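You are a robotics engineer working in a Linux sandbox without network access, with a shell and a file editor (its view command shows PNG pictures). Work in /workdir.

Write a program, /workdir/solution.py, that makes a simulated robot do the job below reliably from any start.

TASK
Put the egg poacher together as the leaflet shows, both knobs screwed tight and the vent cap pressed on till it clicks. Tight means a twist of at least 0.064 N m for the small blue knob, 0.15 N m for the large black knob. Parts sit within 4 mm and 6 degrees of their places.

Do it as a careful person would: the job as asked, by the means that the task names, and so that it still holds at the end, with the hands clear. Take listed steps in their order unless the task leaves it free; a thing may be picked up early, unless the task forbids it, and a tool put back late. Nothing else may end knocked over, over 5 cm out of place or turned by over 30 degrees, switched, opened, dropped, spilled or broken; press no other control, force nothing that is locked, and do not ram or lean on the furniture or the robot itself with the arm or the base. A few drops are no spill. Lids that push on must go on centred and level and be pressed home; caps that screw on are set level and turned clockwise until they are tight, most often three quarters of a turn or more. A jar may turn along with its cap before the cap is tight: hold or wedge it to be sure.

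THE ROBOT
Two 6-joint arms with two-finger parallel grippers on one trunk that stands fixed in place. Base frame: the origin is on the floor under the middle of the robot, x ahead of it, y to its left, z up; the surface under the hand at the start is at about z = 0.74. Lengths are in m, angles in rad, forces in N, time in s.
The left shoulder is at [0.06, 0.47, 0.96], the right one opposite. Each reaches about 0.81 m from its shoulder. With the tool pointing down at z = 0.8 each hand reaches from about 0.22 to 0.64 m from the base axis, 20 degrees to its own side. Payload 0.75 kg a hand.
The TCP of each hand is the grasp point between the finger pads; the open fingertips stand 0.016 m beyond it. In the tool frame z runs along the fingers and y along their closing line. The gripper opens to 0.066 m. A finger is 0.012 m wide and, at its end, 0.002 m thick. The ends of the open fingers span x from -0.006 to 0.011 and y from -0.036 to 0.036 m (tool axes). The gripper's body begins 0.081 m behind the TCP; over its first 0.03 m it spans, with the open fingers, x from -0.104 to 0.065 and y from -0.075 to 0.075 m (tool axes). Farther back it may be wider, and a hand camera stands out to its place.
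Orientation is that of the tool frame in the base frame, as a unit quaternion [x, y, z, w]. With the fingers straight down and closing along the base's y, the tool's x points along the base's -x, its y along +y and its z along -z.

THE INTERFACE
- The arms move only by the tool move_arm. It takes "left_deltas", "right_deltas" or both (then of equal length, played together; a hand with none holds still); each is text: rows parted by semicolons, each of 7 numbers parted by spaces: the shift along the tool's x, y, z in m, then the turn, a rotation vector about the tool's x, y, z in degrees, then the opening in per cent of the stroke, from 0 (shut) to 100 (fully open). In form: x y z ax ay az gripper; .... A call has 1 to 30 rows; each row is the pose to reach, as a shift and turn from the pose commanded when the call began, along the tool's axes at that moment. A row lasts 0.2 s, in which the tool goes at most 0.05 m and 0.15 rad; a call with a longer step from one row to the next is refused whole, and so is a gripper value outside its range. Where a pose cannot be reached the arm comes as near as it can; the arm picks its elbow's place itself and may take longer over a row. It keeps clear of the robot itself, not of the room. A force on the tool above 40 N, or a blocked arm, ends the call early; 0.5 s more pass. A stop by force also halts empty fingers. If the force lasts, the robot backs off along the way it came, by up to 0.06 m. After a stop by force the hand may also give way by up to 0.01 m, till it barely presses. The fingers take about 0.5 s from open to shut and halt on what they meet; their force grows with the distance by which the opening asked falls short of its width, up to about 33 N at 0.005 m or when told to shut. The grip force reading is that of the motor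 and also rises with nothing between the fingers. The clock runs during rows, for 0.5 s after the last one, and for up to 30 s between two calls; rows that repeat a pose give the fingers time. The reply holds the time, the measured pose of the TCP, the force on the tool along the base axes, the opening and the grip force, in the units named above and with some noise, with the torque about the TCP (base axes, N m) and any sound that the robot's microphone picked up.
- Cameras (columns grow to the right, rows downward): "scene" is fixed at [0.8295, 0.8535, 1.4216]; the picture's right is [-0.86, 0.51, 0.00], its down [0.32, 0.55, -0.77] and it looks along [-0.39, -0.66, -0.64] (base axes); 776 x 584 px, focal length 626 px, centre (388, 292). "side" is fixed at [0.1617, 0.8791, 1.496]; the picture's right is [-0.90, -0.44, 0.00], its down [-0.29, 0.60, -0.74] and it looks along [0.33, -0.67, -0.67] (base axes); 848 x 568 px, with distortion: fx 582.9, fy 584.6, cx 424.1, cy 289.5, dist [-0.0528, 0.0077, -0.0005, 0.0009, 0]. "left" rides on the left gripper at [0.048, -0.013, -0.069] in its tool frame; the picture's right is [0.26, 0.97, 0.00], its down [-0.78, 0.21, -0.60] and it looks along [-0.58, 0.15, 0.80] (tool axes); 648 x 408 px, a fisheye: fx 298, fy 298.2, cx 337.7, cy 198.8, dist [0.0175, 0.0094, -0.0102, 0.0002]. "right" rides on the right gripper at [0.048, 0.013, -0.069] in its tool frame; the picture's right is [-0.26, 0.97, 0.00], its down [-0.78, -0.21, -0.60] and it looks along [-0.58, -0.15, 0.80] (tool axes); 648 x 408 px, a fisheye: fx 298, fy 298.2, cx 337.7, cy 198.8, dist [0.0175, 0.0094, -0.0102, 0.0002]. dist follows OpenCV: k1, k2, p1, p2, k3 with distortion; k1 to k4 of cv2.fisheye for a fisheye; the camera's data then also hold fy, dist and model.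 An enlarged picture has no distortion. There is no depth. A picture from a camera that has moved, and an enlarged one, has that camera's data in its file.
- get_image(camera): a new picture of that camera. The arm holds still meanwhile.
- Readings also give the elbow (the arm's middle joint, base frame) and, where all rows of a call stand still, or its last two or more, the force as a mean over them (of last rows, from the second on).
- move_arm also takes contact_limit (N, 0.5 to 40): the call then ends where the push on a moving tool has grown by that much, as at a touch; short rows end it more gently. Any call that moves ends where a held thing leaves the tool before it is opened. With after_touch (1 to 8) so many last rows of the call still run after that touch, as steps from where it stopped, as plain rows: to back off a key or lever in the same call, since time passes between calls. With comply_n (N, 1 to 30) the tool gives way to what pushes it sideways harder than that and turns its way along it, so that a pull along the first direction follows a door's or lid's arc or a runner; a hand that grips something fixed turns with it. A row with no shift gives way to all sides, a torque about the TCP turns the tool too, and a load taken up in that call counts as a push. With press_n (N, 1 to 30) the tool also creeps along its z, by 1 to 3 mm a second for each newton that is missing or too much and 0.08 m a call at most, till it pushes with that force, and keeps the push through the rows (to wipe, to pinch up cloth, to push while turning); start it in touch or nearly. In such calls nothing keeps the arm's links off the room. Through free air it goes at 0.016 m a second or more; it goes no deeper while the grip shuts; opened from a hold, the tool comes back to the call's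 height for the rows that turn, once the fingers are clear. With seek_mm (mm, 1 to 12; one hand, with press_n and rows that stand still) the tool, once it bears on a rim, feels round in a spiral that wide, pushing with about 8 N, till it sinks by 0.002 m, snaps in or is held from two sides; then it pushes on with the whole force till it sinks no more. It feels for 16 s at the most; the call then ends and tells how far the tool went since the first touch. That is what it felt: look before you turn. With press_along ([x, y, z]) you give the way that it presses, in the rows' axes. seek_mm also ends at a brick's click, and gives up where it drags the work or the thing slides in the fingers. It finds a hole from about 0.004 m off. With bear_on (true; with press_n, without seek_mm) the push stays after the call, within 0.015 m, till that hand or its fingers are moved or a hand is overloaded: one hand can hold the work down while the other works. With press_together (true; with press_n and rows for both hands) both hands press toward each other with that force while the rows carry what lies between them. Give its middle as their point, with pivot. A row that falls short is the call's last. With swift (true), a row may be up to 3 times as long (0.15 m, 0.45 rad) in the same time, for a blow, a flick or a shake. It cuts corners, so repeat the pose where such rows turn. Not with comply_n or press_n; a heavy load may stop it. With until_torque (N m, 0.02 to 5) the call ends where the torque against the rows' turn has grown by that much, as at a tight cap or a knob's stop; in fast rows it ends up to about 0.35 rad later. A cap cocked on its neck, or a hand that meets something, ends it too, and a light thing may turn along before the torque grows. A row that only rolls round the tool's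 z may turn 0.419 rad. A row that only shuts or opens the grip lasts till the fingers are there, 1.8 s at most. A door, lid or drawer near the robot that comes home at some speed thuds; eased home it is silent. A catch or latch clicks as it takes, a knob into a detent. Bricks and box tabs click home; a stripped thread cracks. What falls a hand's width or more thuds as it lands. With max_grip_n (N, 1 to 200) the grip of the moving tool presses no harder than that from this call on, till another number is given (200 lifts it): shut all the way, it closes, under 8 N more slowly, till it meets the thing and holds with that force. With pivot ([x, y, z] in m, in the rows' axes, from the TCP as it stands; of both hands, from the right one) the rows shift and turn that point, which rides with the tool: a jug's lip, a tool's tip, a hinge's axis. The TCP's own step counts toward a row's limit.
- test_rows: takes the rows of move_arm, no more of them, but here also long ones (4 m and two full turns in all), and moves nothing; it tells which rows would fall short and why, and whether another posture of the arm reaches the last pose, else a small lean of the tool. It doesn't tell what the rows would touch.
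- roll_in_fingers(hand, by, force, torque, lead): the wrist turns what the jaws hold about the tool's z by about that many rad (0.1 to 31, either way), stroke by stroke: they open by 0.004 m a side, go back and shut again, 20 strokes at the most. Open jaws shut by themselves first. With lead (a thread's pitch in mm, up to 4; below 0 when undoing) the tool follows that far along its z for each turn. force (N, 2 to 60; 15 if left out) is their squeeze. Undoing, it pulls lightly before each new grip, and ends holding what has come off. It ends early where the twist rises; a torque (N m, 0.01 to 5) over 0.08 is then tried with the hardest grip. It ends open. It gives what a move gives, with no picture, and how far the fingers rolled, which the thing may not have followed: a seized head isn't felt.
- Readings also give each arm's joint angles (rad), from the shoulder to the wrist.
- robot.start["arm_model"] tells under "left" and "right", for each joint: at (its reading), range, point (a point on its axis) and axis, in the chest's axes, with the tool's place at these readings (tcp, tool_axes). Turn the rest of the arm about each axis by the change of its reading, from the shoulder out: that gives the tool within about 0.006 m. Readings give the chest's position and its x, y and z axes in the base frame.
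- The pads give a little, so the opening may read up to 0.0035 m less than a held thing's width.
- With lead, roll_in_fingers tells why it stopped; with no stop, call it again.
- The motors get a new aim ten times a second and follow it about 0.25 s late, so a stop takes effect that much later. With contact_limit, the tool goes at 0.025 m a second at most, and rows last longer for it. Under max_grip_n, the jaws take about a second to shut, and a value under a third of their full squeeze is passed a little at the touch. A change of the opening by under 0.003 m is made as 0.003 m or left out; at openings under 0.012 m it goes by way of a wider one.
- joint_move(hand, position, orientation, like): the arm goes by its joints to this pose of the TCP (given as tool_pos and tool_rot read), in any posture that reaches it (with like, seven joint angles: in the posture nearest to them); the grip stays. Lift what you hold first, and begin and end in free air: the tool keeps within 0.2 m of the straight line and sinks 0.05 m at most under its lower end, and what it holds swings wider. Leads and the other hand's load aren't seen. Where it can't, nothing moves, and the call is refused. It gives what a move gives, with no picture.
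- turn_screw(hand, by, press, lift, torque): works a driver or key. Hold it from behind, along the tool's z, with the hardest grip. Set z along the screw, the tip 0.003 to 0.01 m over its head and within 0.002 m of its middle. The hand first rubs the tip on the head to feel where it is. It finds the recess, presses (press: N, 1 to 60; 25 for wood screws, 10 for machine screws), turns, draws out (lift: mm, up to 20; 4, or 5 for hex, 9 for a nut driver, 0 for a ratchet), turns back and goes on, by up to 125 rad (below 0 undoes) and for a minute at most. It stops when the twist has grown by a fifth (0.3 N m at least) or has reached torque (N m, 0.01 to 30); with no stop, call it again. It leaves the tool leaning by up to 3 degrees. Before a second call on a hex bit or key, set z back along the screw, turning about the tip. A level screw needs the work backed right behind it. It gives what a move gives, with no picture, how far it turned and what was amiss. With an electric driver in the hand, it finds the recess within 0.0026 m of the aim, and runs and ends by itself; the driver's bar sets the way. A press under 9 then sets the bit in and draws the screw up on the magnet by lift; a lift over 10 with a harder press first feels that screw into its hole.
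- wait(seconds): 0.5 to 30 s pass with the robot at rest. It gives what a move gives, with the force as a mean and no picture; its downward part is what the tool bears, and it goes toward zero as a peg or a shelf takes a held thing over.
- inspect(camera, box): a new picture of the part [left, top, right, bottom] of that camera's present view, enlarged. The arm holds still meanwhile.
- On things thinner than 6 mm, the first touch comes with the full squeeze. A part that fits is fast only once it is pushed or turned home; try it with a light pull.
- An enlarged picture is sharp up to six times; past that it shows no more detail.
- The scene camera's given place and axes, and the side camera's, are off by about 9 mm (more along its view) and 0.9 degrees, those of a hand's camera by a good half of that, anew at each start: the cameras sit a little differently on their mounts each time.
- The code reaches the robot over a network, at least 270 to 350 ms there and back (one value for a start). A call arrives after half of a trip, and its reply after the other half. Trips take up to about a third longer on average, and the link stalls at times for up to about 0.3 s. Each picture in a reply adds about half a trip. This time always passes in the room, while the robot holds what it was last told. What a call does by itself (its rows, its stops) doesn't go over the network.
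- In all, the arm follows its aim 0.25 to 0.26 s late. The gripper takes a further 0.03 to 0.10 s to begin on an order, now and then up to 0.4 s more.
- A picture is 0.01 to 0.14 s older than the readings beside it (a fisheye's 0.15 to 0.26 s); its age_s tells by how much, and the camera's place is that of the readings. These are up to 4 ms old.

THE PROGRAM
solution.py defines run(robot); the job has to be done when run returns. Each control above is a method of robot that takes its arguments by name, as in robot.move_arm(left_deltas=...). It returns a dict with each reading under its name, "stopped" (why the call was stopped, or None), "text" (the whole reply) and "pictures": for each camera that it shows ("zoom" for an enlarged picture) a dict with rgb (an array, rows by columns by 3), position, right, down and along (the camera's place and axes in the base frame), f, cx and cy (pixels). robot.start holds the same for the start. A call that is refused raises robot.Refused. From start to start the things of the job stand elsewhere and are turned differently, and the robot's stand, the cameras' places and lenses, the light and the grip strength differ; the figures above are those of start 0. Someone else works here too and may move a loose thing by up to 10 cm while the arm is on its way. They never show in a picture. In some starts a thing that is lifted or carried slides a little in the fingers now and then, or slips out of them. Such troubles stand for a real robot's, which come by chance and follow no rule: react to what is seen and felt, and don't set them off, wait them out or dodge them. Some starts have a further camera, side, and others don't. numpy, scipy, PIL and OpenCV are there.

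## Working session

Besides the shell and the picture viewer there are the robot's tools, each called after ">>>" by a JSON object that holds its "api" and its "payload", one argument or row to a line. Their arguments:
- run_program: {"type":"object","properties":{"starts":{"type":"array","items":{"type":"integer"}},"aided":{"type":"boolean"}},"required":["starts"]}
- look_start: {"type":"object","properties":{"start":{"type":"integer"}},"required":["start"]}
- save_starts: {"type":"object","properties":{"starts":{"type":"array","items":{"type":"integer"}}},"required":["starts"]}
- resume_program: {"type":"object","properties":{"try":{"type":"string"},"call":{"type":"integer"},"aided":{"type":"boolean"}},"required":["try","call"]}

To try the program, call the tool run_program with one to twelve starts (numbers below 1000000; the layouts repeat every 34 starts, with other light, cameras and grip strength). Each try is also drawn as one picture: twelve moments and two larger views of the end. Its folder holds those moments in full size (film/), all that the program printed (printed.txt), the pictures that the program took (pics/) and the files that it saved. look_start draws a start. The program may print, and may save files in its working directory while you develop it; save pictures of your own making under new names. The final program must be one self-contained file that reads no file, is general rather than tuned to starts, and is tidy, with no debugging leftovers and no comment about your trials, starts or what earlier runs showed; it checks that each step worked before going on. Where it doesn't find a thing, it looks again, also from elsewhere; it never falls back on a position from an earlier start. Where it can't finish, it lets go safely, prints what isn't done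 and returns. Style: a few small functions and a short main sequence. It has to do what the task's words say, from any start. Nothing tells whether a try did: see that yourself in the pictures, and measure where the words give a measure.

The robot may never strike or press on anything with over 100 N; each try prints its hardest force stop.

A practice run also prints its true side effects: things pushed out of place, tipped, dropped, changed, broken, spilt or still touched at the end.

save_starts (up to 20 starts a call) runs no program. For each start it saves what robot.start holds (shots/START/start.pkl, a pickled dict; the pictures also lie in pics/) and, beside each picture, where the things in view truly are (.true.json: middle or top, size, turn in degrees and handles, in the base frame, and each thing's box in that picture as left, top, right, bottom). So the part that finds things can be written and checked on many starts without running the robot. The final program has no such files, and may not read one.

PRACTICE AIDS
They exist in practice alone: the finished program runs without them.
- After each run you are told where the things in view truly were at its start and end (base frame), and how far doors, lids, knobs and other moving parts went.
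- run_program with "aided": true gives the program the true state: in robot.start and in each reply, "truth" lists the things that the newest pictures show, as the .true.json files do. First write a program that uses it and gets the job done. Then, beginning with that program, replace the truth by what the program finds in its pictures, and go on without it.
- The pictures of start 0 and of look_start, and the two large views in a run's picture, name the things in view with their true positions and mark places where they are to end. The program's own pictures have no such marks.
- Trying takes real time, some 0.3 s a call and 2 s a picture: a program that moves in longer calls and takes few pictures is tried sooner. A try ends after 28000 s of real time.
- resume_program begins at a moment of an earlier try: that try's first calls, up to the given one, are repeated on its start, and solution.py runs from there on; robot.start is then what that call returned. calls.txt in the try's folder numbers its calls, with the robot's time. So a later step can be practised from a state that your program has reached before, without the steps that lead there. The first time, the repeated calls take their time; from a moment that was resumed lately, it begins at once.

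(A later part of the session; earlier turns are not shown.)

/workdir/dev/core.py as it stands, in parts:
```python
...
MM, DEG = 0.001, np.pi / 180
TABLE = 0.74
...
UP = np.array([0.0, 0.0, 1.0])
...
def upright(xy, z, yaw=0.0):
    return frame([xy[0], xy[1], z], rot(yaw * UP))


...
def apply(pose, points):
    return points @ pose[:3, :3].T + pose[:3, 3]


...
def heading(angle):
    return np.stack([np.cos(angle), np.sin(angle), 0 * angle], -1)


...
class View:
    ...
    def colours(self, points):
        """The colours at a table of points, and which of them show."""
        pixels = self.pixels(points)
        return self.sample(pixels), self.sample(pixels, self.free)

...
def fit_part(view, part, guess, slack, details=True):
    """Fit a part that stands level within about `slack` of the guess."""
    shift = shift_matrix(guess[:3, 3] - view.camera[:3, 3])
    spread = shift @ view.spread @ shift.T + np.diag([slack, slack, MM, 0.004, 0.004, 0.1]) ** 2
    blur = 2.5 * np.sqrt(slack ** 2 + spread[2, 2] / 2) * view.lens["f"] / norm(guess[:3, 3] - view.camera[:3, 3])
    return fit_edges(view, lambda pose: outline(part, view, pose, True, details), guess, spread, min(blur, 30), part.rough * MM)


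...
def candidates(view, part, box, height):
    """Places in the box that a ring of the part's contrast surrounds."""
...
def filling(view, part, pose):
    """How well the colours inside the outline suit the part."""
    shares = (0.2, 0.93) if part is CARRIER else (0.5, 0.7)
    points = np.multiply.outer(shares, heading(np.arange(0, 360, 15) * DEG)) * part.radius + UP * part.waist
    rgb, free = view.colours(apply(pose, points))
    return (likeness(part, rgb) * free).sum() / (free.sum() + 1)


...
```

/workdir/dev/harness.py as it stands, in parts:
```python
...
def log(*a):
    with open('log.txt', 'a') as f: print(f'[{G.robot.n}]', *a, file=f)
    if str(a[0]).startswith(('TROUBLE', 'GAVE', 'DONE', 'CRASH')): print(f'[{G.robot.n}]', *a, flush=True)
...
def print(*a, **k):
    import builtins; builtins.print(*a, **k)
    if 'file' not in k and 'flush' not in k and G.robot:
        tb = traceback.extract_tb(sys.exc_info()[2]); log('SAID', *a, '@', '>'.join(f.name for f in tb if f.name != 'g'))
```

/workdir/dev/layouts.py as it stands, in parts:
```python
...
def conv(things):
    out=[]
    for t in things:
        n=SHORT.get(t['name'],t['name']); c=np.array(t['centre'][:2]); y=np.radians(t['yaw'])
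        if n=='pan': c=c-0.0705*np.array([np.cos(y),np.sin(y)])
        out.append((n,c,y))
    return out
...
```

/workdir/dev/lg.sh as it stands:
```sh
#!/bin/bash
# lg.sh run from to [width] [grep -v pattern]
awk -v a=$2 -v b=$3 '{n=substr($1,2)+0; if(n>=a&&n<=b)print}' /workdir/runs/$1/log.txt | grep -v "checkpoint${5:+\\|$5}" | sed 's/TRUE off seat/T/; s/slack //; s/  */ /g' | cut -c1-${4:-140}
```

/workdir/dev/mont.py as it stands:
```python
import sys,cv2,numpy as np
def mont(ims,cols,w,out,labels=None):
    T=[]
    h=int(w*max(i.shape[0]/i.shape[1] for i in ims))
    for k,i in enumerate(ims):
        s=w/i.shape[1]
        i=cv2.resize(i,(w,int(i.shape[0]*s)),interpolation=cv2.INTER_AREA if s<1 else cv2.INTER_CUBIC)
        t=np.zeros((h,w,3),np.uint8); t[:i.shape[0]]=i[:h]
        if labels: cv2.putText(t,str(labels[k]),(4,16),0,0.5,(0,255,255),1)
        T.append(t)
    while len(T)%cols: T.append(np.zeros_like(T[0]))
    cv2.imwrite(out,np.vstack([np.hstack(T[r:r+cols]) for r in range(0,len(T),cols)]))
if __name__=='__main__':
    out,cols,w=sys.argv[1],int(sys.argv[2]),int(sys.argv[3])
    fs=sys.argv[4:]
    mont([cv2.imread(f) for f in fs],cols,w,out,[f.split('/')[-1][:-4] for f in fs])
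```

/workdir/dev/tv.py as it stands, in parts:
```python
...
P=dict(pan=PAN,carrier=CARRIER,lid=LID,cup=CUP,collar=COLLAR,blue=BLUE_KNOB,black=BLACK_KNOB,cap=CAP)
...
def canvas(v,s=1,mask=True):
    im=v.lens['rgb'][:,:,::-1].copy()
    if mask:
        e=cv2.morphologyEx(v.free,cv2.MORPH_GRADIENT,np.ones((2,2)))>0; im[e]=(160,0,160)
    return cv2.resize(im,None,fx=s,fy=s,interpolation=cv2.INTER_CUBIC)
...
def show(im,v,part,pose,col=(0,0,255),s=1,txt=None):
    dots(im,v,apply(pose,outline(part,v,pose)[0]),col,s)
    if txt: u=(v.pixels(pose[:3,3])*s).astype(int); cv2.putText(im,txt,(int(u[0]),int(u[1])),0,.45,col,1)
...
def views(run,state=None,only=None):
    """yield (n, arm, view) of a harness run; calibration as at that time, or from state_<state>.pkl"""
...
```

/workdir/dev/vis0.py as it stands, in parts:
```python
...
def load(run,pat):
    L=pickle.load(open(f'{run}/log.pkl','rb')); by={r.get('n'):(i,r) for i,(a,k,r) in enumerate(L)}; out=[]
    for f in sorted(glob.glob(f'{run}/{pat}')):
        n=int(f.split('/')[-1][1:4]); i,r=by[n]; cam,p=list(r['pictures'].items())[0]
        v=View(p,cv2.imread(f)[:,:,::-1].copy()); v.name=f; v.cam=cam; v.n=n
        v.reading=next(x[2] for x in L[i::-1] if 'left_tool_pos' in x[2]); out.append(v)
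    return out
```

```bash
cd /workdir; export OMP_NUM_THREADS=1; cat > /tmp/f1.py <<'E'
import sys; sys.path.insert(0,'/workdir/dev')
from tv import *
def truth_xy(v,name):
    t=v.truth; t=t['things'] if isinstance(t,dict) else t
    return [(c,y) for n,c,y in conv(t) if n==name]
ims=[]
for run,ns,name in (('020_start117',[114,117,126],'blue'),('020_start124',[425],'lid')):
  for n,a,v in views('/workdir/runs/'+run,only=ns):
    part=P[name]; xy,yaw=truth_xy(v,name)[0]
    fit=fit_part(v,part,upright(xy,TABLE,yaw),3*MM)
    c=candidates(v,part,xy+np.array([[-.03],[.03]]),TABLE)
    print(run,n,'m %.2f'%fit.match,'fill %.2f'%filling(v,part,fit.pose),'cands',(c-xy)*1000,[round(filling(v,part,upright(p,TABLE)),2) for p in c], 'white',a.white)
    pts=np.multiply.outer((.5,.7),heading(np.arange(0,360,45)*DEG))*part.radius+UP*part.waist
    rgb,free=v.colours(apply(fit.pose,pts)); np.set_printoptions(precision=2); print(rgb[0])
    im=canvas(v); show(im,v,part,fit.pose); f=f'/tmp/o_{run}_{n}.png'; cv2.imwrite(f,im); ims.append(f)
import subprocess; subprocess.run(['python3','/workdir/dev/mont.py','/tmp/o.png','2','648']+ims)
E
python3 /tmp/f1.py
```

```text
020_start117 114 m 0.60 fill 0.31 cands [[-3.9  1.9]] [np.float64(0.5)] white [145. 157. 165.]
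[[0.83 0.89 1.02]
 [0.69 0.8  0.97]
 [0.59 0.71 0.88]
 [0.82 0.88 1.01]
 [0.81 0.87 1.  ]
 [0.82 0.88 1.01]
 [0.82 0.88 1.01]
 [0.81 0.88 1.01]]
020_start117 117 m 0.51 fill 0.44 cands [[-3.9  1.9]] [np.float64(0.57)] white [145. 157. 165.]
[[0.69 0.78 0.93]
 [0.43 0.62 0.82]
 [0.42 0.56 0.73]
 [0.67 0.76 0.9 ]
 [0.75 0.81 0.93]
 [0.76 0.82 0.94]
 [0.75 0.81 0.93]
 [0.77 0.82 0.94]]
020_start117 126 m 0.57 fill 0.34 cands [[-6.8  1.9]] [np.float64(0.66)] white [145. 157. 165.]
[[0.79 0.88 1.02]
 [0.59 0.72 0.91]
 [0.61 0.71 0.87]
 [0.8  0.88 1.02]
 [0.83 0.89 1.02]
 [0.84 0.9  1.03]
 [0.84 0.9  1.03]
 [0.84 0.9  1.03]]
020_start124 425 m 0.51 fill 0.15 cands [[-6. -2.]] [np.float64(0.18)] white [119. 146. 175.]
[[0.   0.   0.  ]
 [1.15 1.08 1.  ]
 [1.58 1.36 1.23]
 [1.6  1.36 1.23]
 [1.59 1.38 1.24]
 [1.14 1.08 1.  ]
 [1.27 1.14 1.05]
 [0.   0.   0.  ]]
```

View /tmp/o.png

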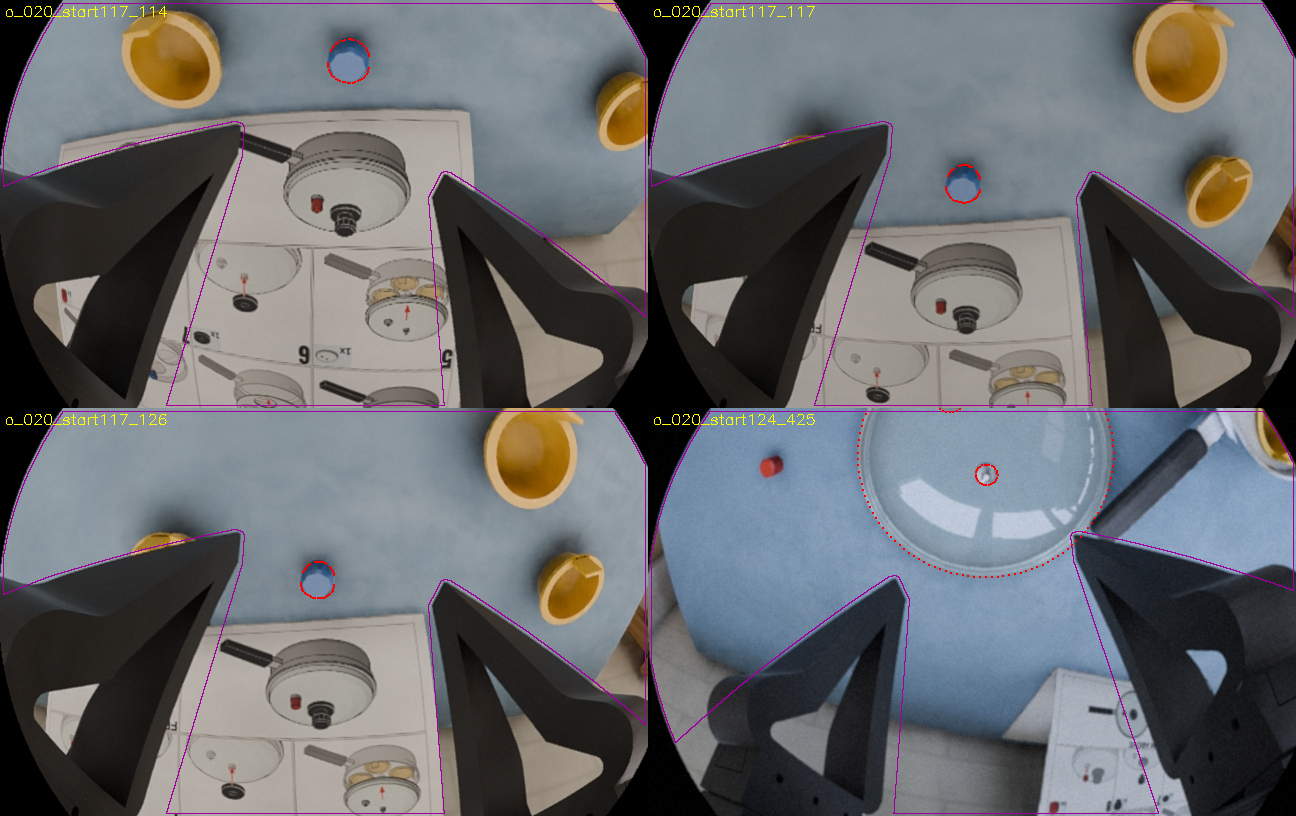

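```bash
cd /workdir; for s in 105 109 111 114 119 122 124 128 129 132 133; do echo "== $s"; grep -h "SAID\| ! " runs/020_start$s/log.txt | grep -v "heard: \(snap\|click\)$" | sed 's/Trying again, as //; s/persist>//' | cut -c1-170 | awk '{k=$0; sub(/^\[[0-9]+\] /,"",k); if(k==p){c++} else {if(c)print "   (x" c+1 ")"; print; c=0}; p=k} END{if(c)print "   (x" c+1 ")"}'; done
```

```text
== 105
[180]   ! stopped in row 24 (left hand): the torque grew by the amount asked; the commanded pose is now the measured one
[186]   ! stopped in row 4 (left hand): the torque grew by the amount asked; the commanded pose is now the measured one
[205]   ! stopped in row 3 (left hand): the torque grew by the amount asked; the commanded pose is now the measured one
   (x2)
[416]   ! heard: thud stopped in row 7 (right hand): the held thing left the tool; the commanded pose is now the measured one
[416] SAID the right arm was stopped: stopped in row 7 (right hand): the held thing left the tool; the commanded pose is now the measured one. @ install>set_in>offer>carr
[583]   ! stopped in row 27 (right hand): the torque grew by the amount asked; the commanded pose is now the measured one
[592]   ! stopped in row 3 (right hand): the torque grew by the amount asked; the commanded pose is now the measured one
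   (x2)
[670] SAID The egg poacher is put together. @ 
== 109
[185]   ! stopped in row 25 (left hand): the torque grew by the amount asked; the commanded pose is now the measured one
[193]   ! stopped in row 7 (left hand): the torque grew by the amount asked; the commanded pose is now the measured one
[544]   ! stopped in row 26 (right hand): the torque grew by the amount asked; the commanded pose is now the measured one
[550]   ! stopped in row 4 (right hand): the torque grew by the amount asked; the commanded pose is now the measured one
[572]   ! stopped in row 3 (right hand): the torque grew by the amount asked; the commanded pose is now the measured one
[625] SAID The egg poacher is put together. @ 
== 111
[151]   ! stopped in row 26 (left hand): the torque grew by the amount asked; the commanded pose is now the measured one
[157]   ! stopped in row 4 (left hand): the torque grew by the amount asked; the commanded pose is now the measured one
[456]   ! stopped in row 17 (right hand): the torque grew by the amount asked; the commanded pose is now the measured one
[470] SAID a pose is out of the right arm's reach. @ install>set_in>start_thread>descend>trim>must_solve
[471]   ! heard: thud stopped in row 30 (right hand): the held thing left the tool; the commanded pose is now the measured one
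[471] SAID the right arm was stopped: stopped in row 30 (right hand): the held thing left the tool; the commanded pose is now the measured one. @ free_hand>put_down>carry
[514] SAID the black knob is not as it was. @ install>fetch>pick>must_see
   (x3)
[596] SAID Not done, as the black knob could not be handled. Not fitted: black knob, vent cap. @ run>assemble>persist
== 114
[57]   ! stopped in row 7 (left hand): the held thing left the tool; the commanded pose is now the measured one
[57] SAID the left arm was stopped: stopped in row 7 (left hand): the held thing left the tool; the commanded pose is now the measured one. @ install>set_in>offer>carry>t
[189]   ! stopped in row 25 (right hand): the torque grew by the amount asked; the commanded pose is now the measured one
[197]   ! stopped in row 4 (right hand): the torque grew by the amount asked; the commanded pose is now the measured one
[361] SAID the lid is not as it was. @ install>fetch>pick>must_see
[373]   ! right hand out of reach, approached as far as the arm can: row 12 (row 12: the arm is stretched; short by 0.007 m and 0.017 rad)
[387]   ! stopped in row 4 (right hand): the force on the tool passed its limit at 40 N (the readings are from after the stop); the commanded pose is now the measured one
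[387] SAID the right arm was stopped: stopped in row 4 (right hand): the force on the tool passed its limit at 40 N (the readings are from after the stop); the commanded 
[388]   ! stopped in row 8 (right hand): the force on the tool passed its limit at 40 N (the readings are from after the stop); the commanded pose is now the measured one
[388] SAID the right arm was stopped: stopped in row 8 (right hand): the force on the tool passed its limit at 40 N (the readings are from after the stop); the commanded 
[389]   ! stopped in row 8 (right hand): the force on the tool passed its limit at 40 N (the readings are from after the stop); the commanded pose is now the measured one
[389] SAID the right arm was stopped: stopped in row 8 (right hand): the force on the tool passed its limit at 40 N (the readings are from after the stop); the commanded 
[555]   ! stopped in row 26 (right hand): the torque grew by the amount asked; the commanded pose is now the measured one
[563]   ! stopped in row 7 (right hand): the torque grew by the amount asked; the commanded pose is now the measured one
[584]   ! stopped in row 3 (right hand): the torque grew by the amount asked; the commanded pose is now the measured one
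   (x4)
[647] SAID the lid doesn't line up with the handle. @ fasten
[656]   ! stopped in row 2 (right hand): the torque grew by the amount asked; the commanded pose is now the measured one
[664]   ! stopped in row 3 (right hand): the torque grew by the amount asked; the commanded pose is now the measured one
   (x5)
[748] SAID the lid doesn't line up with the handle. @ fasten
[757]   ! stopped in row 2 (right hand): the torque grew by the amount asked; the commanded pose is now the measured one
[763]   ! stopped in row 3 (right hand): the torque grew by the amount asked; the commanded pose is now the measured one
   (x5)
[852] SAID the lid doesn't line up with the handle. @ fasten
[862]   ! stopped in row 2 (right hand): the torque grew by the amount asked; the commanded pose is now the measured one
[868]   ! stopped in row 3 (right hand): the torque grew by the amount asked; the commanded pose is now the measured one
   (x4)
[954]   ! stopped in row 4 (right hand): the torque grew by the amount asked; the commanded pose is now the measured one
[957] SAID the lid doesn't line up with the handle. @ fasten
[966]   ! stopped in row 2 (right hand): the torque grew by the amount asked; the commanded pose is now the measured one
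[972]   ! stopped in row 3 (right hand): the torque grew by the amount asked; the commanded pose is now the measured one
   (x4)
[1051]   ! stopped in row 4 (right hand): the torque grew by the amount asked; the commanded pose is now the measured one
[1054] SAID the lid doesn't line up with the handle. @ fasten
[1054] SAID Not done, as the black knob could not be handled. Not fitted: vent cap. @ run>assemble>persist
== 119
[34] SAID the blue knob is not as it was. @ set_aside>pick>must_see
[193]   ! stopped in row 24 (left hand): the torque grew by the amount asked; the commanded pose is now the measured one
[199]   ! stopped in row 7 (left hand): the torque grew by the amount asked; the commanded pose is now the measured one
[349] SAID a pose is out of the left arm's reach. @ install>set_in>offer>settle>trim>must_solve
[625]   ! stopped in row 26 (right hand): the torque grew by the amount asked; the commanded pose is now the measured one
[633]   ! stopped in row 3 (right hand): the torque grew by the amount asked; the commanded pose is now the measured one
   (x2)
[682] SAID the vent doesn't show. @ install>set_in>offer
[736] SAID the vent cap doesn't sit in its place. @ install>check_seated
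[750] SAID the vent cap is not as it was. @ install>fetch>pick>must_see
[810] SAID The egg poacher is put together. @ 
== 122
[75]   ! stopped in row 4 (left hand): the held thing left the tool; the commanded pose is now the measured one
[75] SAID the left arm was stopped: stopped in row 4 (left hand): the held thing left the tool; the commanded pose is now the measured one. @ install>set_in>lower>descend
[113] SAID the carrier is nowhere in sight. @ search
   (x4)
[224] SAID Not done, as the carrier could not be handled. Not fitted: black knob, collar, carrier, cup, blue knob, cup, lid, cup, cup, vent cap. @ run>assemble>persist
== 124
[192]   ! stopped in row 25 (left hand): the torque grew by the amount asked; the commanded pose is now the measured one
[198]   ! stopped in row 3 (left hand): the torque grew by the amount asked; the commanded pose is now the measured one
   (x2)
[343]   ! stopped in row 8 (left hand): the held thing left the tool; the commanded pose is now the measured one
[343] SAID the left arm was stopped: stopped in row 8 (left hand): the held thing left the tool; the commanded pose is now the measured one. @ install>fetch>set_aside>put
[354] SAID the cup is not as it was. @ install>fetch>set_aside>pick>must_see
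[425] SAID the lid is not as it was. @ install>fetch>pick>must_see
   (x5)
[597] SAID Not done, as the lid could not be handled. Not fitted: black knob, collar, vent cap, lid. @ run>assemble>persist
== 128
[144] SAID the pan is not where it was. @ install>fetch>inspect_stack
[231]   ! stopped in row 23 (right hand): the torque grew by the amount asked; the commanded pose is now the measured one
[239]   ! stopped in row 9 (right hand): the torque grew by the amount asked; the commanded pose is now the measured one
[292] SAID the cup is not as it was. @ install>fetch>pick>must_see
[406] SAID the cup is not in the hand. @ install>fetch>set_aside>pick>close_on>check_grip
[511] SAID the lid doesn't sit in its place. @ install>check_seated
[676]   ! stopped in row 26 (right hand): the torque grew by the amount asked; the commanded pose is now the measured one
[682]   ! stopped in row 5 (right hand): the torque grew by the amount asked; the commanded pose is now the measured one
[740] SAID The egg poacher is put together. @ 
== 129
[207]   ! stopped in row 24 (right hand): the torque grew by the amount asked; the commanded pose is now the measured one
[216]   ! stopped in row 3 (right hand): the torque grew by the amount asked; the commanded pose is now the measured one
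[344] SAID a pose is out of the left arm's reach. @ install>fetch>set_aside>pick>settle>trim>must_solve
[355] SAID the cup is out of reach now. @ install>fetch>pick
   (x3)
[473]   ! stopped in row 17 (right hand): the force on the tool passed its limit at 40 N (the readings are from after the stop); the commanded pose is now the measured on
[625]   ! stopped in row 24 (right hand): the torque grew by the amount asked; the commanded pose is now the measured one
[631]   ! stopped in row 7 (right hand): the torque grew by the amount asked; the commanded pose is now the measured one
[651]   ! stopped in row 3 (right hand): the torque grew by the amount asked; the commanded pose is now the measured one
   (x2)
[713]   ! heard: thud
[715] SAID the vent cap is not as it was. @ install>check_seated>must_see
[800]   ! stopped in row 3 (left hand): the force on the tool passed its limit at 40 N (the readings are from after the stop); the commanded pose is now the measured one
[800] SAID the left arm was stopped: stopped in row 3 (left hand): the force on the tool passed its limit at 40 N (the readings are from after the stop); the commanded po
[821] SAID the vent cap is not as it was. @ install>fetch>pick>must_see
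   (x2)
[861] SAID the vent doesn't show. @ install>set_in>offer
[861] SAID Not done, as the vent cap could not be handled. Not fitted: vent cap. @ run>assemble>persist
== 132
[33] SAID the blue knob is not as it was. @ set_aside>pick>must_see
[211]   ! stopped in row 24 (right hand): the torque grew by the amount asked; the commanded pose is now the measured one
[219]   ! stopped in row 9 (right hand): the torque grew by the amount asked; the commanded pose is now the measured one
[348] SAID a pose is out of the left arm's reach. @ install>fetch>set_aside>put_down>settle>trim>must_solve
[576]   ! stopped in row 26 (right hand): the torque grew by the amount asked; the commanded pose is now the measured one
[582]   ! stopped in row 5 (right hand): the torque grew by the amount asked; the commanded pose is now the measured one
[664] SAID The egg poacher is put together. @ 
== 133
[169]   ! stopped in row 25 (left hand): the torque grew by the amount asked; the commanded pose is now the measured one
[178]   ! stopped in row 4 (left hand): the torque grew by the amount asked; the commanded pose is now the measured one
[290] SAID the cup is out of reach now. @ install>fetch>pick
[524]   ! stopped in row 25 (right hand): the torque grew by the amount asked; the commanded pose is now the measured one
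[534]   ! stopped in row 5 (right hand): the torque grew by the amount asked; the commanded pose is now the measured one
[607] SAID the vent cap is not as it was. @ install>check_seated>must_see
[683] SAID the vent doesn't show. @ install>set_in>offer
   (x4)
[856] SAID Not done, as the vent cap could not be handled. Not fitted: vent cap. @ run>assemble>persist
```

```bash
cd /workdir; bash dev/lg.sh 020_start114 358 400 175; echo ...; bash dev/lg.sh 020_start114 400 445 150 "load\|bear"; echo ...;  bash dev/lg.sh 020_start114 563 650 150 "bear\|!" | grep "SKEW\|TIGHT\|turned"
```

```text
[359] sight r lid 30 True m 0.76 s 0.66 err [-0.6 1.5 -1.2] yaw -0 votes 2.46
[361] sight r lid 5 False m 0.09 s 0.51 err [-79.6 -21.5 -1.2] yaw -2 votes 2.46
[361] SAID Trying again, as the lid is not as it was. @ persist>install>fetch>pick>must_see
[364] sight r lid 130 True m 0.63 s 0.82 err [-0.9 0.5 -1.2] yaw -0 votes 0.69
[366] sight r lid 130 True m 0.65 s 0.88 err [-1.4 0.6 -1.4] yaw -0 votes 1.40
[368] sight r lid 130 True m 0.69 s 0.67 err [-0.4 0.4 -0.9] yaw -0 votes 2.41
[370] sight r pan 6 True m 0.86 s 0.72 err [-2.2 -0.1 0.3] yaw -0 votes 1.41
[372] sight r pan 6 True m 0.77 s 0.80 err [-0.9 0.8 0.6] yaw -0 votes 1.86
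[373] ! right hand out of reach, approached as far as the arm can: row 12 (row 12: the arm is stretched; short by 0.007 m and 0.017 rad)
[374] sight r lid 30 True m 0.48 s 0.62 err [-0.3 1. -0.3] yaw -0 votes 2.69
[376] sight r lid 5 True m 0.52 s 0.62 err [-0.6 1.1 -0.9] yaw -1 votes 3.20
[378] sight r lid 2 True m 0.39 s 0.51 err [-0.6 1.3 -1.1] yaw -1 votes 3.44
[386] load r lid open 13.4 m 0.32/0.36/0.39 s 0.45 change [-0.5 -0.5 0.9 -0.2 -0.4 0.3] err [-1.9 1.2 -1.4] yaw -1
[386] PICKED right lid lean 11
[387] ! stopped in row 4 (right hand): the force on the tool passed its limit at 40 N (the readings are from after the stop); the commanded pose is now the measured one
[387] SAID Trying again, as the right arm was stopped: stopped in row 4 (right hand): the force on the tool passed its limit at 40 N (the readings are from after the stop); th
[388] ! stopped in row 8 (right hand): the force on the tool passed its limit at 40 N (the readings are from after the stop); the commanded pose is now the measured one
[388] SAID Trying again, as the right arm was stopped: stopped in row 8 (right hand): the force on the tool passed its limit at 40 N (the readings are from after the stop); th
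[389] ! stopped in row 8 (right hand): the force on the tool passed its limit at 40 N (the readings are from after the stop); the commanded pose is now the measured one
[389] SAID Trying again, as the right arm was stopped: stopped in row 8 (right hand): the force on the tool passed its limit at 40 N (the readings are from after the stop); th
[391] load r lid open 13.4 m 0.18/0.17/0.23 s 0.44 change [-0.9 0.4 0.9 -0.4 -0.1 1.4] err [-4.1 1.2 -2.7] yaw -1 TILT 8
[397] descended err [-1.7 1.6 -1.2] yaw 0
[398] bear 2 err [-2.3 0.9 -1.3] yaw 0
[399] released err [-2. 2.4 -0.8] yaw 0
...
[403] sight r lid 130 True m 0.67 s 0.77 err [-1. 0.4 -0.4] yaw -1 votes 0.88
[405] sight r lid 130 True m 0.66 s 0.77 err [-1.7 0.6 -1.1] yaw -1 votes 1.70
[407] sight r lid 130 True m 0.67 s 0.76 err [-1.1 0.1 -0.7] yaw -1 votes 2.36
[409] sight r pan 6 True m 0.83 s 0.78 err [-1.3 1. 0.7] yaw 0 votes 2.18
[411] sight r pan 6 True m 0.84 s 0.82 err [-1.3 0.7 0.4] yaw -0 votes 2.62
[413] sight r lid 30 True m 0.76 s 0.67 err [-1.7 0.7 -1. ] yaw -1 votes 2.83
[415] sight r lid 5 True m 0.56 s 0.60 err [-1.9 0.6 -2.4] yaw -1 votes 3.27
[417] sight r lid 2 True m 0.49 s 0.55 err [-1.1 1.1 -1.1] yaw -1 votes 3.56
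[423] PICKED right lid lean 1
[433] OFFERED lid believed [-0.2 -0.7 9.7] T [-1. -0.4 10. ] tilt 0 yaw 0
[436] descended bel [-0.5 -0.3 -0.1] T [-1. -0.4 0. ] tilt 0 yaw 1 F [ -6. -14. 0.] op 13.4
[438] stir 0.004 bel [ 1.2 1.9 -0.9] T [0. 1.6 0. ] tilt 0 yaw 0 F [1. 1. 5.] op 13.4
[439] DOWN bel [ 1.2 1.8 -0.9] T [0. 1.6 0. ] tilt 0 yaw 0 F [ -7. -15. 2.] op 13.4
[441] released bel [1.7 3.1 0.5] T [0. 1.6 0. ] tilt 0 yaw 0 F [ -8. -15. -1.] op 39.4
[444] sight r lid 3 True m 0.41 s 0.60 err [-2. 0.4 0.4] yaw -13 votes 0.42
[444] sight r pan 3 False m 0.00 s 0.00 err [-3.4 1.9 0. ] yaw -0 votes 0.02
[444] INSTALLED lid T [0. 1.6 0. ] tilt 0 yaw 0 t 821
...
[563] turned 69 {'until_torque': 0.32} STOP q6 -142 lag 0 Tz -0.09 Fz 1 op 34.0 knob -50 base -35 pan -33 z 0.5 hand [-0.7 1.4 30.4]
[566] TIGHT q6 -142 lag 2 Tz 0.03 Fz -2 op 60.0 knob -50 base -35 pan -33 z 0.5 hand [ 0.8 4.2 82.9]
[570] SKEW believed 50.2 true -2 pan err [-2.1 0.4 0. ] yaw 0 votes 0.80 0.67
[576] turned 50 {} free q6 -93 lag 14 Tz 0.01 Fz -4 op 34.0 knob -100 base -85 pan -33 z 0.5 hand [-2.1 2.3 28.3]
[584] turned 69 {'until_torque': 0.32} STOP q6 -91 lag 0 Tz -0.18 Fz 0 op 34.0 knob -102 base -84 pan -33 z 0.5 hand [-1.9 2. 29.5]
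[591] SKEW believed 49.0 true -51 pan err [-3.1 -2. 0. ] yaw 3 votes 0.71 0.51
[597] turned 49 {} free q6 -42 lag 24 Tz 0.03 Fz -6 op 34.0 knob -150 base -132 pan -33 z -0.5 hand [-1.5 2.6 30.1]
[603] turned 69 {'until_torque': 0.32} STOP q6 -130 lag 0 Tz -0.16 Fz 2 op 34.2 knob -151 base -132 pan -33 z 0.5 hand [-1. 1.7 29.7]
[610] SKEW believed 47.1 true -99 pan err [-3.5 -1.3 0. ] yaw 3 votes 0.71 0.62
[618] turned 47 {} free q6 -83 lag 14 Tz 0.00 Fz -3 op 34.2 knob 162 base -179 pan -33 z 0.5 hand [-1.6 1.1 32.5]
[625] turned 69 {'until_torque': 0.32} STOP q6 -82 lag 0 Tz 0.00 Fz -4 op 34.2 knob 162 base -179 pan -33 z 0.5 hand [-1.3 1.5 30.2]
[632] SKEW believed 48.8 true -146 pan err [-2.6 -0.4 0. ] yaw 1 votes 0.67 0.52
[638] turned 49 {} free q6 -34 lag 12 Tz -0.01 Fz -5 op 34.2 knob 113 base 133 pan -33 z 0.5 hand [-1. 2.8 29. ]
[644] turned 69 {'until_torque': 0.32} STOP q6 -123 lag 0 Tz -0.01 Fz -2 op 34.2 knob 113 base 132 pan -33 z 0.5 hand [-1.4 1.6 30. ]
```

```bash
cd /workdir; export OMP_NUM_THREADS=1; cat >> dev/tv.py <<'E'
def truth_of(v,name):
    t=v.truth; t=t['things'] if isinstance(t,dict) else t
    HALF = dict(pan=31, carrier=11.25, lid=31, cup=24.5, collar=4, blue=10.5, black=14.5, cap=8.5)
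    return [upright(c,x['centre'][2]-HALF[n]*MM,y) for x in t for n,c,y in conv([x]) if n==name]
def sheet(ims,cols=2,width=648,out='/tmp/o.png'):
    import subprocess; fs=[]
    for name,im in ims: f=f'/tmp/_{name}.png'; cv2.imwrite(f,im); fs.append(f)
    subprocess.run(['python3','/workdir/dev/mont.py',out,str(cols),str(width)]+fs)
def pics(run,ns): return [(f'{run[-3:]}_{n}',cv2.imread(f'/workdir/runs/{run}/i{n:04d}.png')) for n in ns]
E
ls runs/020_start114/i0{3[789],4[234],56,57}*; python3 - <<'E'
import sys; sys.path.insert(0,'/workdir/dev')
from tv import *
sheet(pics('020_start114',[386,391,444,568,570,591]))
E
```

```text
runs/020_start114/i0370.png
runs/020_start114/i0372.png
runs/020_start114/i0374.png
runs/020_start114/i0376.png
runs/020_start114/i0378.png
runs/020_start114/i0386.png
runs/020_start114/i0391.png
runs/020_start114/i0423.png
runs/020_start114/i0426.png
runs/020_start114/i0431.png
runs/020_start114/i0444.png
runs/020_start114/i0446.png
runs/020_start114/i0448.png
runs/020_start114/i0568.png
runs/020_start114/i0570.png
runs/020_start114/i0572.png
```

View /tmp/o.png

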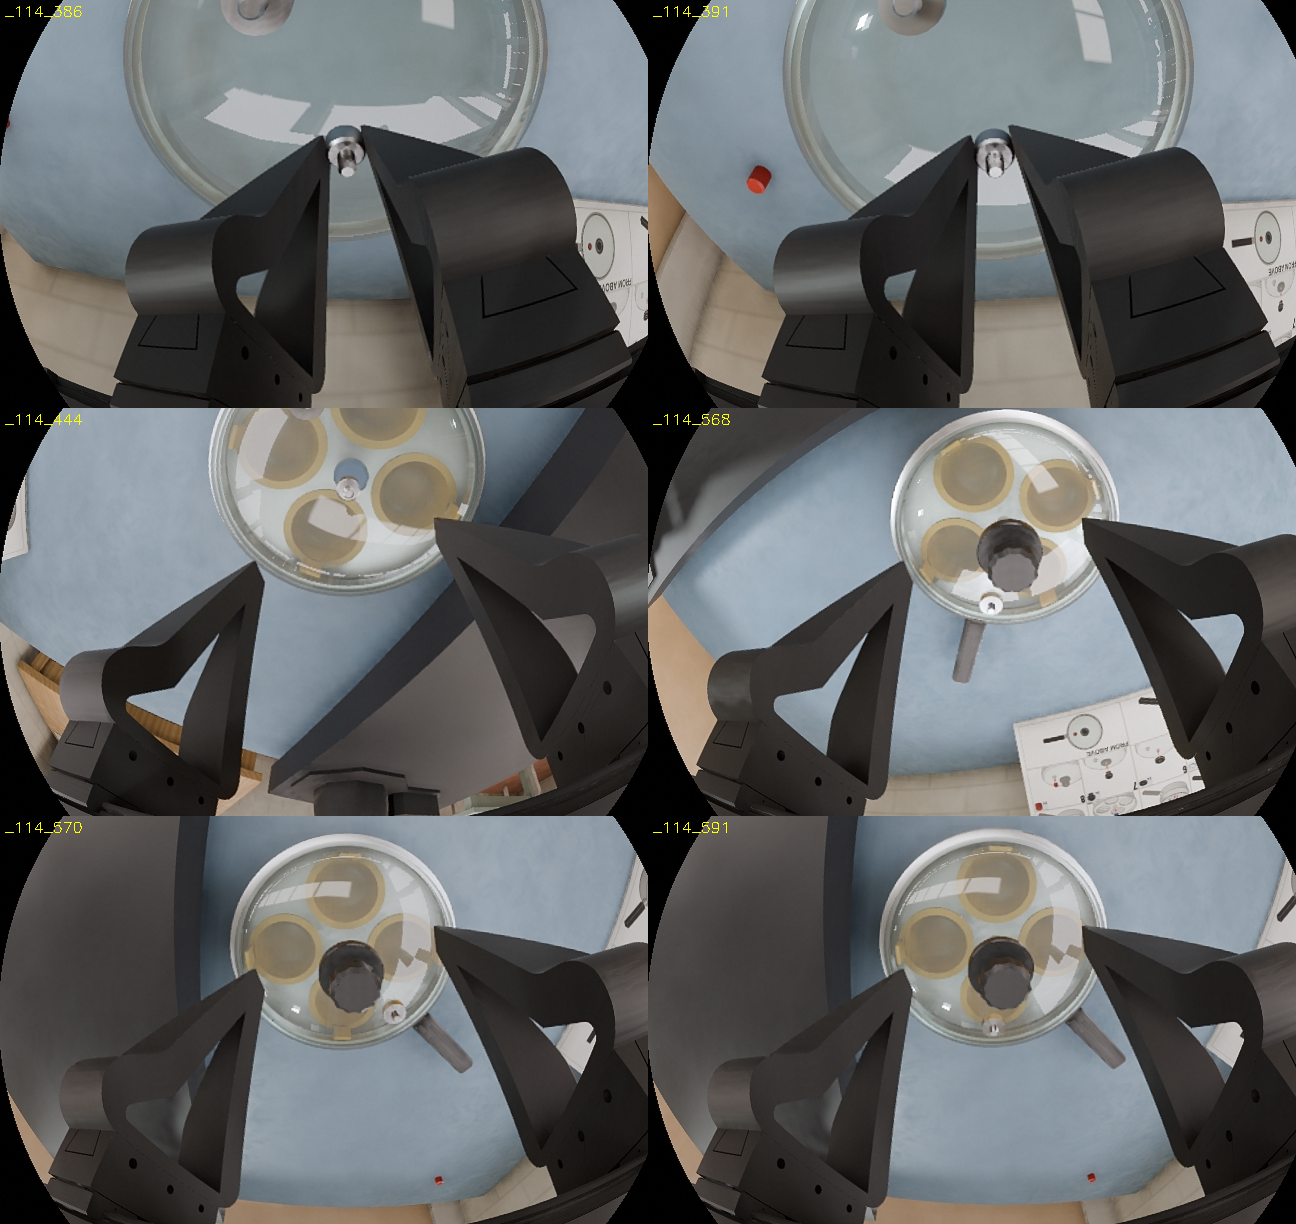

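```bash
cd /workdir; bash dev/lg.sh 020_start111 425 475 160 | grep -v "bear"; bash dev/lg.sh 020_start111 475 530 120 | grep -v "bear"; python3 - <<'E'
import sys; sys.path.insert(0,'/workdir/dev')
from tv import *
import os
for run in sorted(glob.glob('/workdir/runs/0*_start*')):
    if not os.path.exists(run+'/log.pkl'): continue
    try: L=pickle.load(open(run+'/log.pkl','rb'))
    except Exception as e: continue
    L=[x for x in L if x[0]!='note']
    for i,(name,k,r) in enumerate(L):
        if r.get('stopped') and 'left the tool' in r['stopped']:
            h='left' if 'left hand' in r['stopped'] else 'right'
            j=i
            while j>0 and not (L[j][0]=='move_arm' and h+'_deltas' in L[j][1] and float(L[j][1][h+'_deltas'].split()[-1])>0): j-=1
            g=L[j+1][2]
            print(run[14:],r.get('n'),'t %.0f'%r['time_s'],'since grip %.1f'%(r['time_s']-g.get('time_s',0)),'moved',(np.array(r[h+'_tool_pos'])-g.get(h+'_tool_pos',0))*1000,'z %.0f'%(r[h+'_tool_pos'][2]*1000-740),'open %.1f'%(g.get(h+'_opening',0)*1000),r.get('heard'),r['stopped'][:18])
E
```

```text
[426] OFFERED black knob believed [-1.7 -3. 9.6] T [-3. -3. 9.5] tilt 6
[428] descended bel [-0.9 -2.2 9.7] T [-2. -3. 9.5] tilt 5 F [ -6. -12. 14.] op 34.0
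[430] stir 0.0035 bel [-0.2 -0.4 9.5] T [-2. -2. 8.5] tilt 5 F [ 3. 5. 20.] op 34.0
[433] turned 309 {'until_torque': 0.1} free q6 163 lag 15 Tz 0.09 Fz 18 op 34.4 knob -133 base -25 pan -25 z 7.5 hand [-2.1 2.9 27.1]
[435] load r black knob open 34.4 m 0.27/0.09/0.10 s 0.79 change [0. 0. 0. 0. 0. 0.] err [-5.6 2.5 -2.1] TILT 24
[435] sight r collar 3 True m 0.68 s 0.40 err [-4.2 1.1 -0. ] 
[436] turned -314 {} free q6 -151 lag -7 Tz -0.06 Fz 16 op 34.0 knob 174 base -27 pan -27 z 3.5 hand [-1.4 3. 25.3]
[436] MISSED [-9.6 1.8] bel [-10.5 -2.1 0.8] T [-14. -9. 3.5] tilt 43 F [-1. -5. 16.] op 34.0
[438] load r black knob open 34.0 m 0.12/0.25/0.27 s 0.79 change [0. 0. 0. 0. 0. 0.] err [-4.4 0.8 -4.3] TILT 43
[438] sight r collar 3 False m 0.15 s 0.77 err [-9.2 -9.9 -0. ] 
[443] load r black knob open 34.0 m 0.11/0.17/0.22 s 0.77 change [0. 0. 0. 0. 0. 0.] err [-4.7 0.3 -4.2] TILT 43
[443] sight r collar 3 True m 0.30 s 0.67 err [-8.2 -0.6 -1. ] 
[447] OFFERED black knob believed [ 0.7 0.8 14.8] T [-4. -1. 17.5] tilt 40
[450] descended bel [-0.1 0. 9.3] T [-4. -1. 12.5] tilt 41 F [ 7. 13. 0.] op 34.0
[453] stir 0.0035 bel [-0.4 -1. 1.5] T [-6. -4. 4.5] tilt 41 F [ 5. 9. 17.] op 34.0
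[456] ! stopped in row 17 (right hand): the torque grew by the amount asked; the commanded pose is now the measured one
[456] turned 293 {'until_torque': 0.1} STOP q6 23 lag 0 Tz -0.02 Fz 4 op 34.0 knob 4 base -27 pan -27 z 3.5 hand [-2.8 0. 25.5]
[458] load r black knob open 34.0 m 0.31/0.38/0.27 s 0.75 change [ 3.4 -1. -4.3 0.3 -1. 0.2] err [-8.7 -3.2 1.1] TILT 27
[458] sight r collar 3 True m 0.64 s 0.27 err [-3. 1.5 0.1] 
[459] turned -157 {} free q6 -134 lag -3 Tz -0.06 Fz 12 op 34.0 knob 158 base -28 pan -27 z 5.5 hand [-1.1 2.9 24.4]
[459] MISSED [-7.4 2.3] bel [-2.2 3.4 5.7] T [-9. -4. 5.5] tilt 41 F [ 3. 1. 12.] op 34.0
[461] load r black knob open 34.0 m 0.18/0.24/0.23 s 0.75 change [0. 0. 0. 0. 0. 0.] err [-1.1 4.4 -0.2] TILT 40
[461] sight r collar 3 True m 0.85 s 0.77 err [-4.3 2.1 -1.2] 
[466] load r black knob open 34.0 m 0.18/0.19/0.19 s 0.75 change [0. 0. 0. 0. 0. 0.] err [-0.4 3.8 -0.5] TILT 38
[466] sight r collar 3 True m 0.79 s 0.60 err [-4.1 2.3 -1.1] 
[470] OFFERED black knob believed [ 3.1 4.5 34.1] T [-2. 4. 33.5] tilt 37
[470] SAID Trying again, as a pose is out of the right arm's reach. @ persist>install>set_in>start_thread>descend>trim>must_solve
[471] ! heard: thud stopped in row 30 (right hand): the held thing left the tool; the commanded pose is now the measured one
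[471] SAID Trying again, as the right arm was stopped: stopped in row 30 (right hand): the held thing left the tool; the commanded pose is now the measured one.
[473] released bel [ 217.5 -310.7 57.2] T [ 64. -443. -110.5] tilt 180 F [-9. -4. -1.] op 11.2
[476] sight r black knob 130 False m 0.04 s 1.00 err [232.9 -55.4 1. ] TILT 180 
[478] sight r black knob 130 False m 0.04 s 1.00 err [232.9 -55.4 1. ] TILT 180 
[480] sight r black knob 130 False m 0.04 s 1.00 err [232.9 -55.4 1. ] TILT 180 
[512] sight r collar 6 True m 0.47 s 1.00 err [-3.3 1.1 -1.1] 
[514] sight r black knob 30 False m 0.20 s 1.00 err [1.5 4.5 0.5] TILT 180 
[514] SAID Trying again, as the black knob is not as it was. @ persist>install>fetch>pick>must_see
[517] sight r black knob 130 False m 0.14 s 1.00 err [1.5 4.5 0.5] TILT 180 
[519] sight r black knob 130 False m 0.08 s 1.00 err [1.5 4.5 0.5] TILT 180 
[521] sight r black knob 130 False m 0.20 s 1.00 err [1.5 4.5 0.5] TILT 180 
017_start10 57 t 107 since grip 4.0 moved [ -4.7   0.9 111.3] z 173 open 13.5 None stopped in row 6 (
017_start5 42 t 80 since grip 4.5 moved [24.1 45.3 29. ] z 49 open 15.1 None stopped in row 5 (
020_start105 416 t 820 since grip 4.6 moved [ -0.9   2.4 123.7] z 185 open 13.3 thud stopped in row 7 (
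020_start111 471 t 938 since grip 137.4 moved [-93.3 189.7 160.4] z 187 open 34.0 thud stopped in row 30 
020_start114 57 t 105 since grip 4.4 moved [-5.  -0.1 99.8] z 120 open 15.2 None stopped in row 7 (
020_start122 75 t 136 since grip 18.8 moved [-163.7 -282.2   65.2] z 87 open 15.1 None stopped in row 4 (
020_start124 343 t 704 since grip 5.1 moved [-139.8  -20.7   16.4] z 64 open 3.1 None stopped in row 8 (
```

```bash
cd /workdir; bash dev/lg.sh 020_start129 680 716 135 | grep -v "bear"; echo;  bash dev/lg.sh 020_start133 575 608 135 | grep -v "bear"; echo; bash dev/lg.sh 020_start119 705 737 135 | grep -v "bear"
```

```text
[680] sight r vent cap 30 True m 0.79 s 1.00 err [-3.8 3.6 -0.3] 
[682] sight r vent cap 5 True m 0.94 s 1.00 err [-2.9 3.7 0.6] 
[684] sight r vent cap 2 True m 0.92 s 1.00 err [-2.8 3.8 1. ] 
[692] load r vent cap open 16.5 m 0.79/0.80/0.80 s 0.71 change [ 0.3 -0.1 -0. 0.2 -0.1 -0.2] err [-2.1 3.3 0.9]
[692] PICKED right vent cap lean 14
[695] load r vent cap open 16.5 m 0.82/0.82/0.83 s 0.71 change [ 0.1 -0. -0.3 0.1 -0.3 -0.1] err [-5.8 1.8 -0. ] TILT 2
[695] sight r collar 3 False m 0.00 s 0.00 err [-3.9 2.2 -0.1] 
[695] sight r vent 2 False m 0.13 s 0.71 err [-3.8 1.4 -0.1] 
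[700] load r vent cap open 16.5 m 0.81/0.77/0.46 s 0.71 change [-0. 0. 0.1 0.1 0.3 0. ] err [-5.5 2.2 0.2]
[700] sight r collar 3 True m 0.24 s 0.25 err [-11.8 6.4 0.4] 
[700] sight r vent 2 False m 0.00 s 0.00 err [-11.7 5.6 -0.1] 
[704] OFFERED vent cap believed [-0.7 -0.6 12.6] T [-8.3 2.1 12. ] tilt 1
[707] descended bel [1. 1.7 6.4] T [-7.3 4.1 6. ] tilt 1 F [ 8. 11. 1.] op 16.5
[709] stir 0.0035 bel [-2.8 0.8 3.2] T [-12.3 3.1 4. ] tilt 19 F [-4. -3. 2.] op 16.5
[710] DOWN bel [-2.9 0.8 3.1] T [-12.3 3.1 4. ] tilt 19 F [-4. -6. 6.] op 16.5
[712] released bel [-3.3 0.7 1.5] T [-2.3 28.1 -6. ] tilt 83 F [-1. -2. 3.] op 42.4
[713] ! heard: thud
[715] sight r vent cap 3 False m 0.04 s 1.00 err [-264.4 -101.6 104. ] TILT 90 
[715] SAID Trying again, as the vent cap is not as it was. @ persist>install>check_seated>must_see

[577] load r vent cap open 16.7 m 0.76/0.56/0.50 s 0.62 change [-0.1 0. 0.2 -0. -0.7 -0. ] err [-5.2 -0.5 -2.3] TILT 2
[577] sight r collar 3 True m 0.59 s 0.33 err [-4. -1.3 -0.1] 
[577] sight r vent 2 False m 0.14 s 0.50 err [-3.9 -1.1 -0.7] 
[580] OFFERED vent cap believed [-0.3 0.2 10.8] T [ 1.6 -1.7 13. ] tilt 2
[584] descended bel [0.6 0.9 4.3] T [ 2.6 -1.7 6. ] tilt 2 F [ -8. -13. 8.] op 16.7
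[586] stir 0.0035 bel [0.9 1. 3.5] T [ 3.6 -1.7 6. ] tilt 6 F [3. 5. 9.] op 16.7
[587] MISSED bel [0.4 0.2 3.7] T [ 2.6 -1.7 6. ] tilt 6 F [ -8. -13. 4.] op 16.7
[589] load r vent cap open 16.7 m 0.68/0.67/0.67 s 0.62 change [-0.8 -0. 0.2 -0. -2. -0. ] err [-5.8 0.5 -3.5] TILT 6
[589] sight r collar 3 True m 0.54 s 0.17 err [-4.2 -1.3 0. ] 
[589] sight r vent 2 True m 0.20 s 0.54 err [-6.5 -3.6 0. ] 
[594] load r vent cap open 16.7 m 0.66/0.66/0.70 s 0.62 change [-0.1 0. 0.2 -0.1 -0.5 -0. ] err [-5.6 0.2 -3.4] TILT 3
[594] sight r collar 3 True m 0.67 s 0.23 err [-4.3 -1. -0.2] 
[594] sight r vent 2 False m 0.14 s 0.44 err [-6.6 -3.2 0. ] 
[595] OFFERED vent cap believed [ 0.4 0.6 12.4] T [-0.4 -3.7 16. ] tilt 3
[599] descended bel [-0.1 1.1 2.7] T [-1.4 -3.7 7. ] tilt 3 F [ 6. 10. 16.] op 16.7
[601] stir 0.0035 bel [0.4 1.3 2.6] T [ 0. -2.9 7. ] tilt 3 F [ 3. 5. 11.] op 16.7
[602] DOWN bel [-0.3 -0.4 3. ] T [ 0. -3.9 7. ] tilt 3 F [-4. -7. 7.] op 16.7
[604] released bel [-0.7 -1. -0.5] T [ -6. -14.9 -2. ] tilt 98 F [ 0. -0. 3.] op 42.6
[607] sight r vent cap 3 False m 0.04 s 1.00 err [-112.5 127.1 105. ] 
[607] SAID Trying again, as the vent cap is not as it was. @ persist>install>check_seated>must_see

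[705] sight r vent cap 5 True m 0.87 s 1.00 err [ 1.5 -2.1 -0.6] 
[707] sight r vent cap 2 True m 0.94 s 1.00 err [ 1.9 -2.1 0.2] 
[714] load r vent cap open 16.6 m 0.80/0.76/0.62 s 0.65 change [ 0.5 -0.2 -0.2 -0.1 -0.1 -0.1] err [ 1.4 -1.4 0.2]
[714] PICKED right vent cap lean 0
[717] load r vent cap open 16.6 m 0.74/0.62/0.57 s 0.65 change [ 0. -0.1 0.1 0.1 -0.3 -0.1] err [ 1.5 -2.5 0.9]
[717] sight r collar 3 False m 0.00 s 0.00 err [ 2.7 -3.1 0.2] 
[717] sight r vent 2 False m 0.13 s 0.69 err [ 2.6 -4.4 -0.4] 
[722] load r vent cap open 16.6 m 0.57/0.54/0.46 s 0.65 change [-0.1 0. 0.1 -0.2 -1. -0. ] err [ 0.4 -2.3 0.8]
[722] sight r collar 3 True m 0.79 s 0.17 err [-6.4 2. 0.5] 
[722] sight r vent 2 False m 0.00 s 0.00 err [-6.5 0.7 -0.4] 
[723] OFFERED vent cap believed [ 0.4 -0.5 12.7] T [-9.2 2.8 12. ] tilt 2
[727] descended bel [-3. 1.2 3.5] T [-12.2 5.8 3. ] tilt 19 F [-6. -8. 6.] op 16.6
[730] stir 0.0035 bel [-2.2 2.9 -1.7] T [-12.8 6.7 -2. ] tilt 17 F [ 2. 6. 10.] op 16.6
[731] DOWN bel [-2.4 2.5 -1.7] T [-12.8 6.7 -2. ] tilt 17 F [ 2. 3. 11.] op 16.6
[733] released bel [-2.3 2.6 -1.4] T [-11.8 6.7 -2. ] tilt 10 F [-4. -5. -1.] op 42.6
[736] sight r vent cap 3 True m 0.57 s 1.00 err [ 1.7 -2.5 2.3] TILT 10 
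[736] sight r collar 3 True m 0.74 s 0.67 err [ 0.4 -2. -0.5] 
[736] sight r vent 2 False m 0.13 s 0.62 err [ 0.6 -1.4 0. ] 
[736] SAID Trying again, as the vent cap doesn't sit in its place. @ persist>install>check_seated
```

```bash
cd /workdir; export OMP_NUM_THREADS=1; python3 - <<'E'
import sys; sys.path.insert(0,'/workdir/dev')
from tv import *
sheet(pics('020_start129',[695,700])+pics('020_start133',[577,594])+pics('020_start119',[717,722]))
E
for s in 105 109 128 132; do grep "vent\|PRESSED" runs/020_start$s/log.txt | grep "sight r vent 2\|sight l vent 2\|OFFERED\|PRESSED" | cut -c1-110; done
```

```text
[645] OFFERED vent cap believed [ 0.2  0.  10.9] TRUE off seat [ 1.7  0.5 10. ] tilt 7
[670] PRESSED TRUE off seat [ 0.7 -0.5 -1. ] tilt 0
[601] OFFERED vent cap believed [-2.3 -2.7  7.9] TRUE off seat [-1.4 -3.7  8. ] tilt 1
[625] PRESSED TRUE off seat [ 0.6  0.3 -1. ] tilt 0
[714] OFFERED vent cap believed [-0.2  0.6 13. ] TRUE off seat [-0.9  1.4 12. ] tilt 3
[740] PRESSED TRUE off seat [-0.3 -0.5 -1. ] tilt 0
[635] OFFERED vent cap believed [-0.7 -0.1 12.3] TRUE off seat [-1.5  1.7 12. ] tilt 6
[664] PRESSED TRUE off seat [-0.  -0.2 -1. ] tilt 0
```

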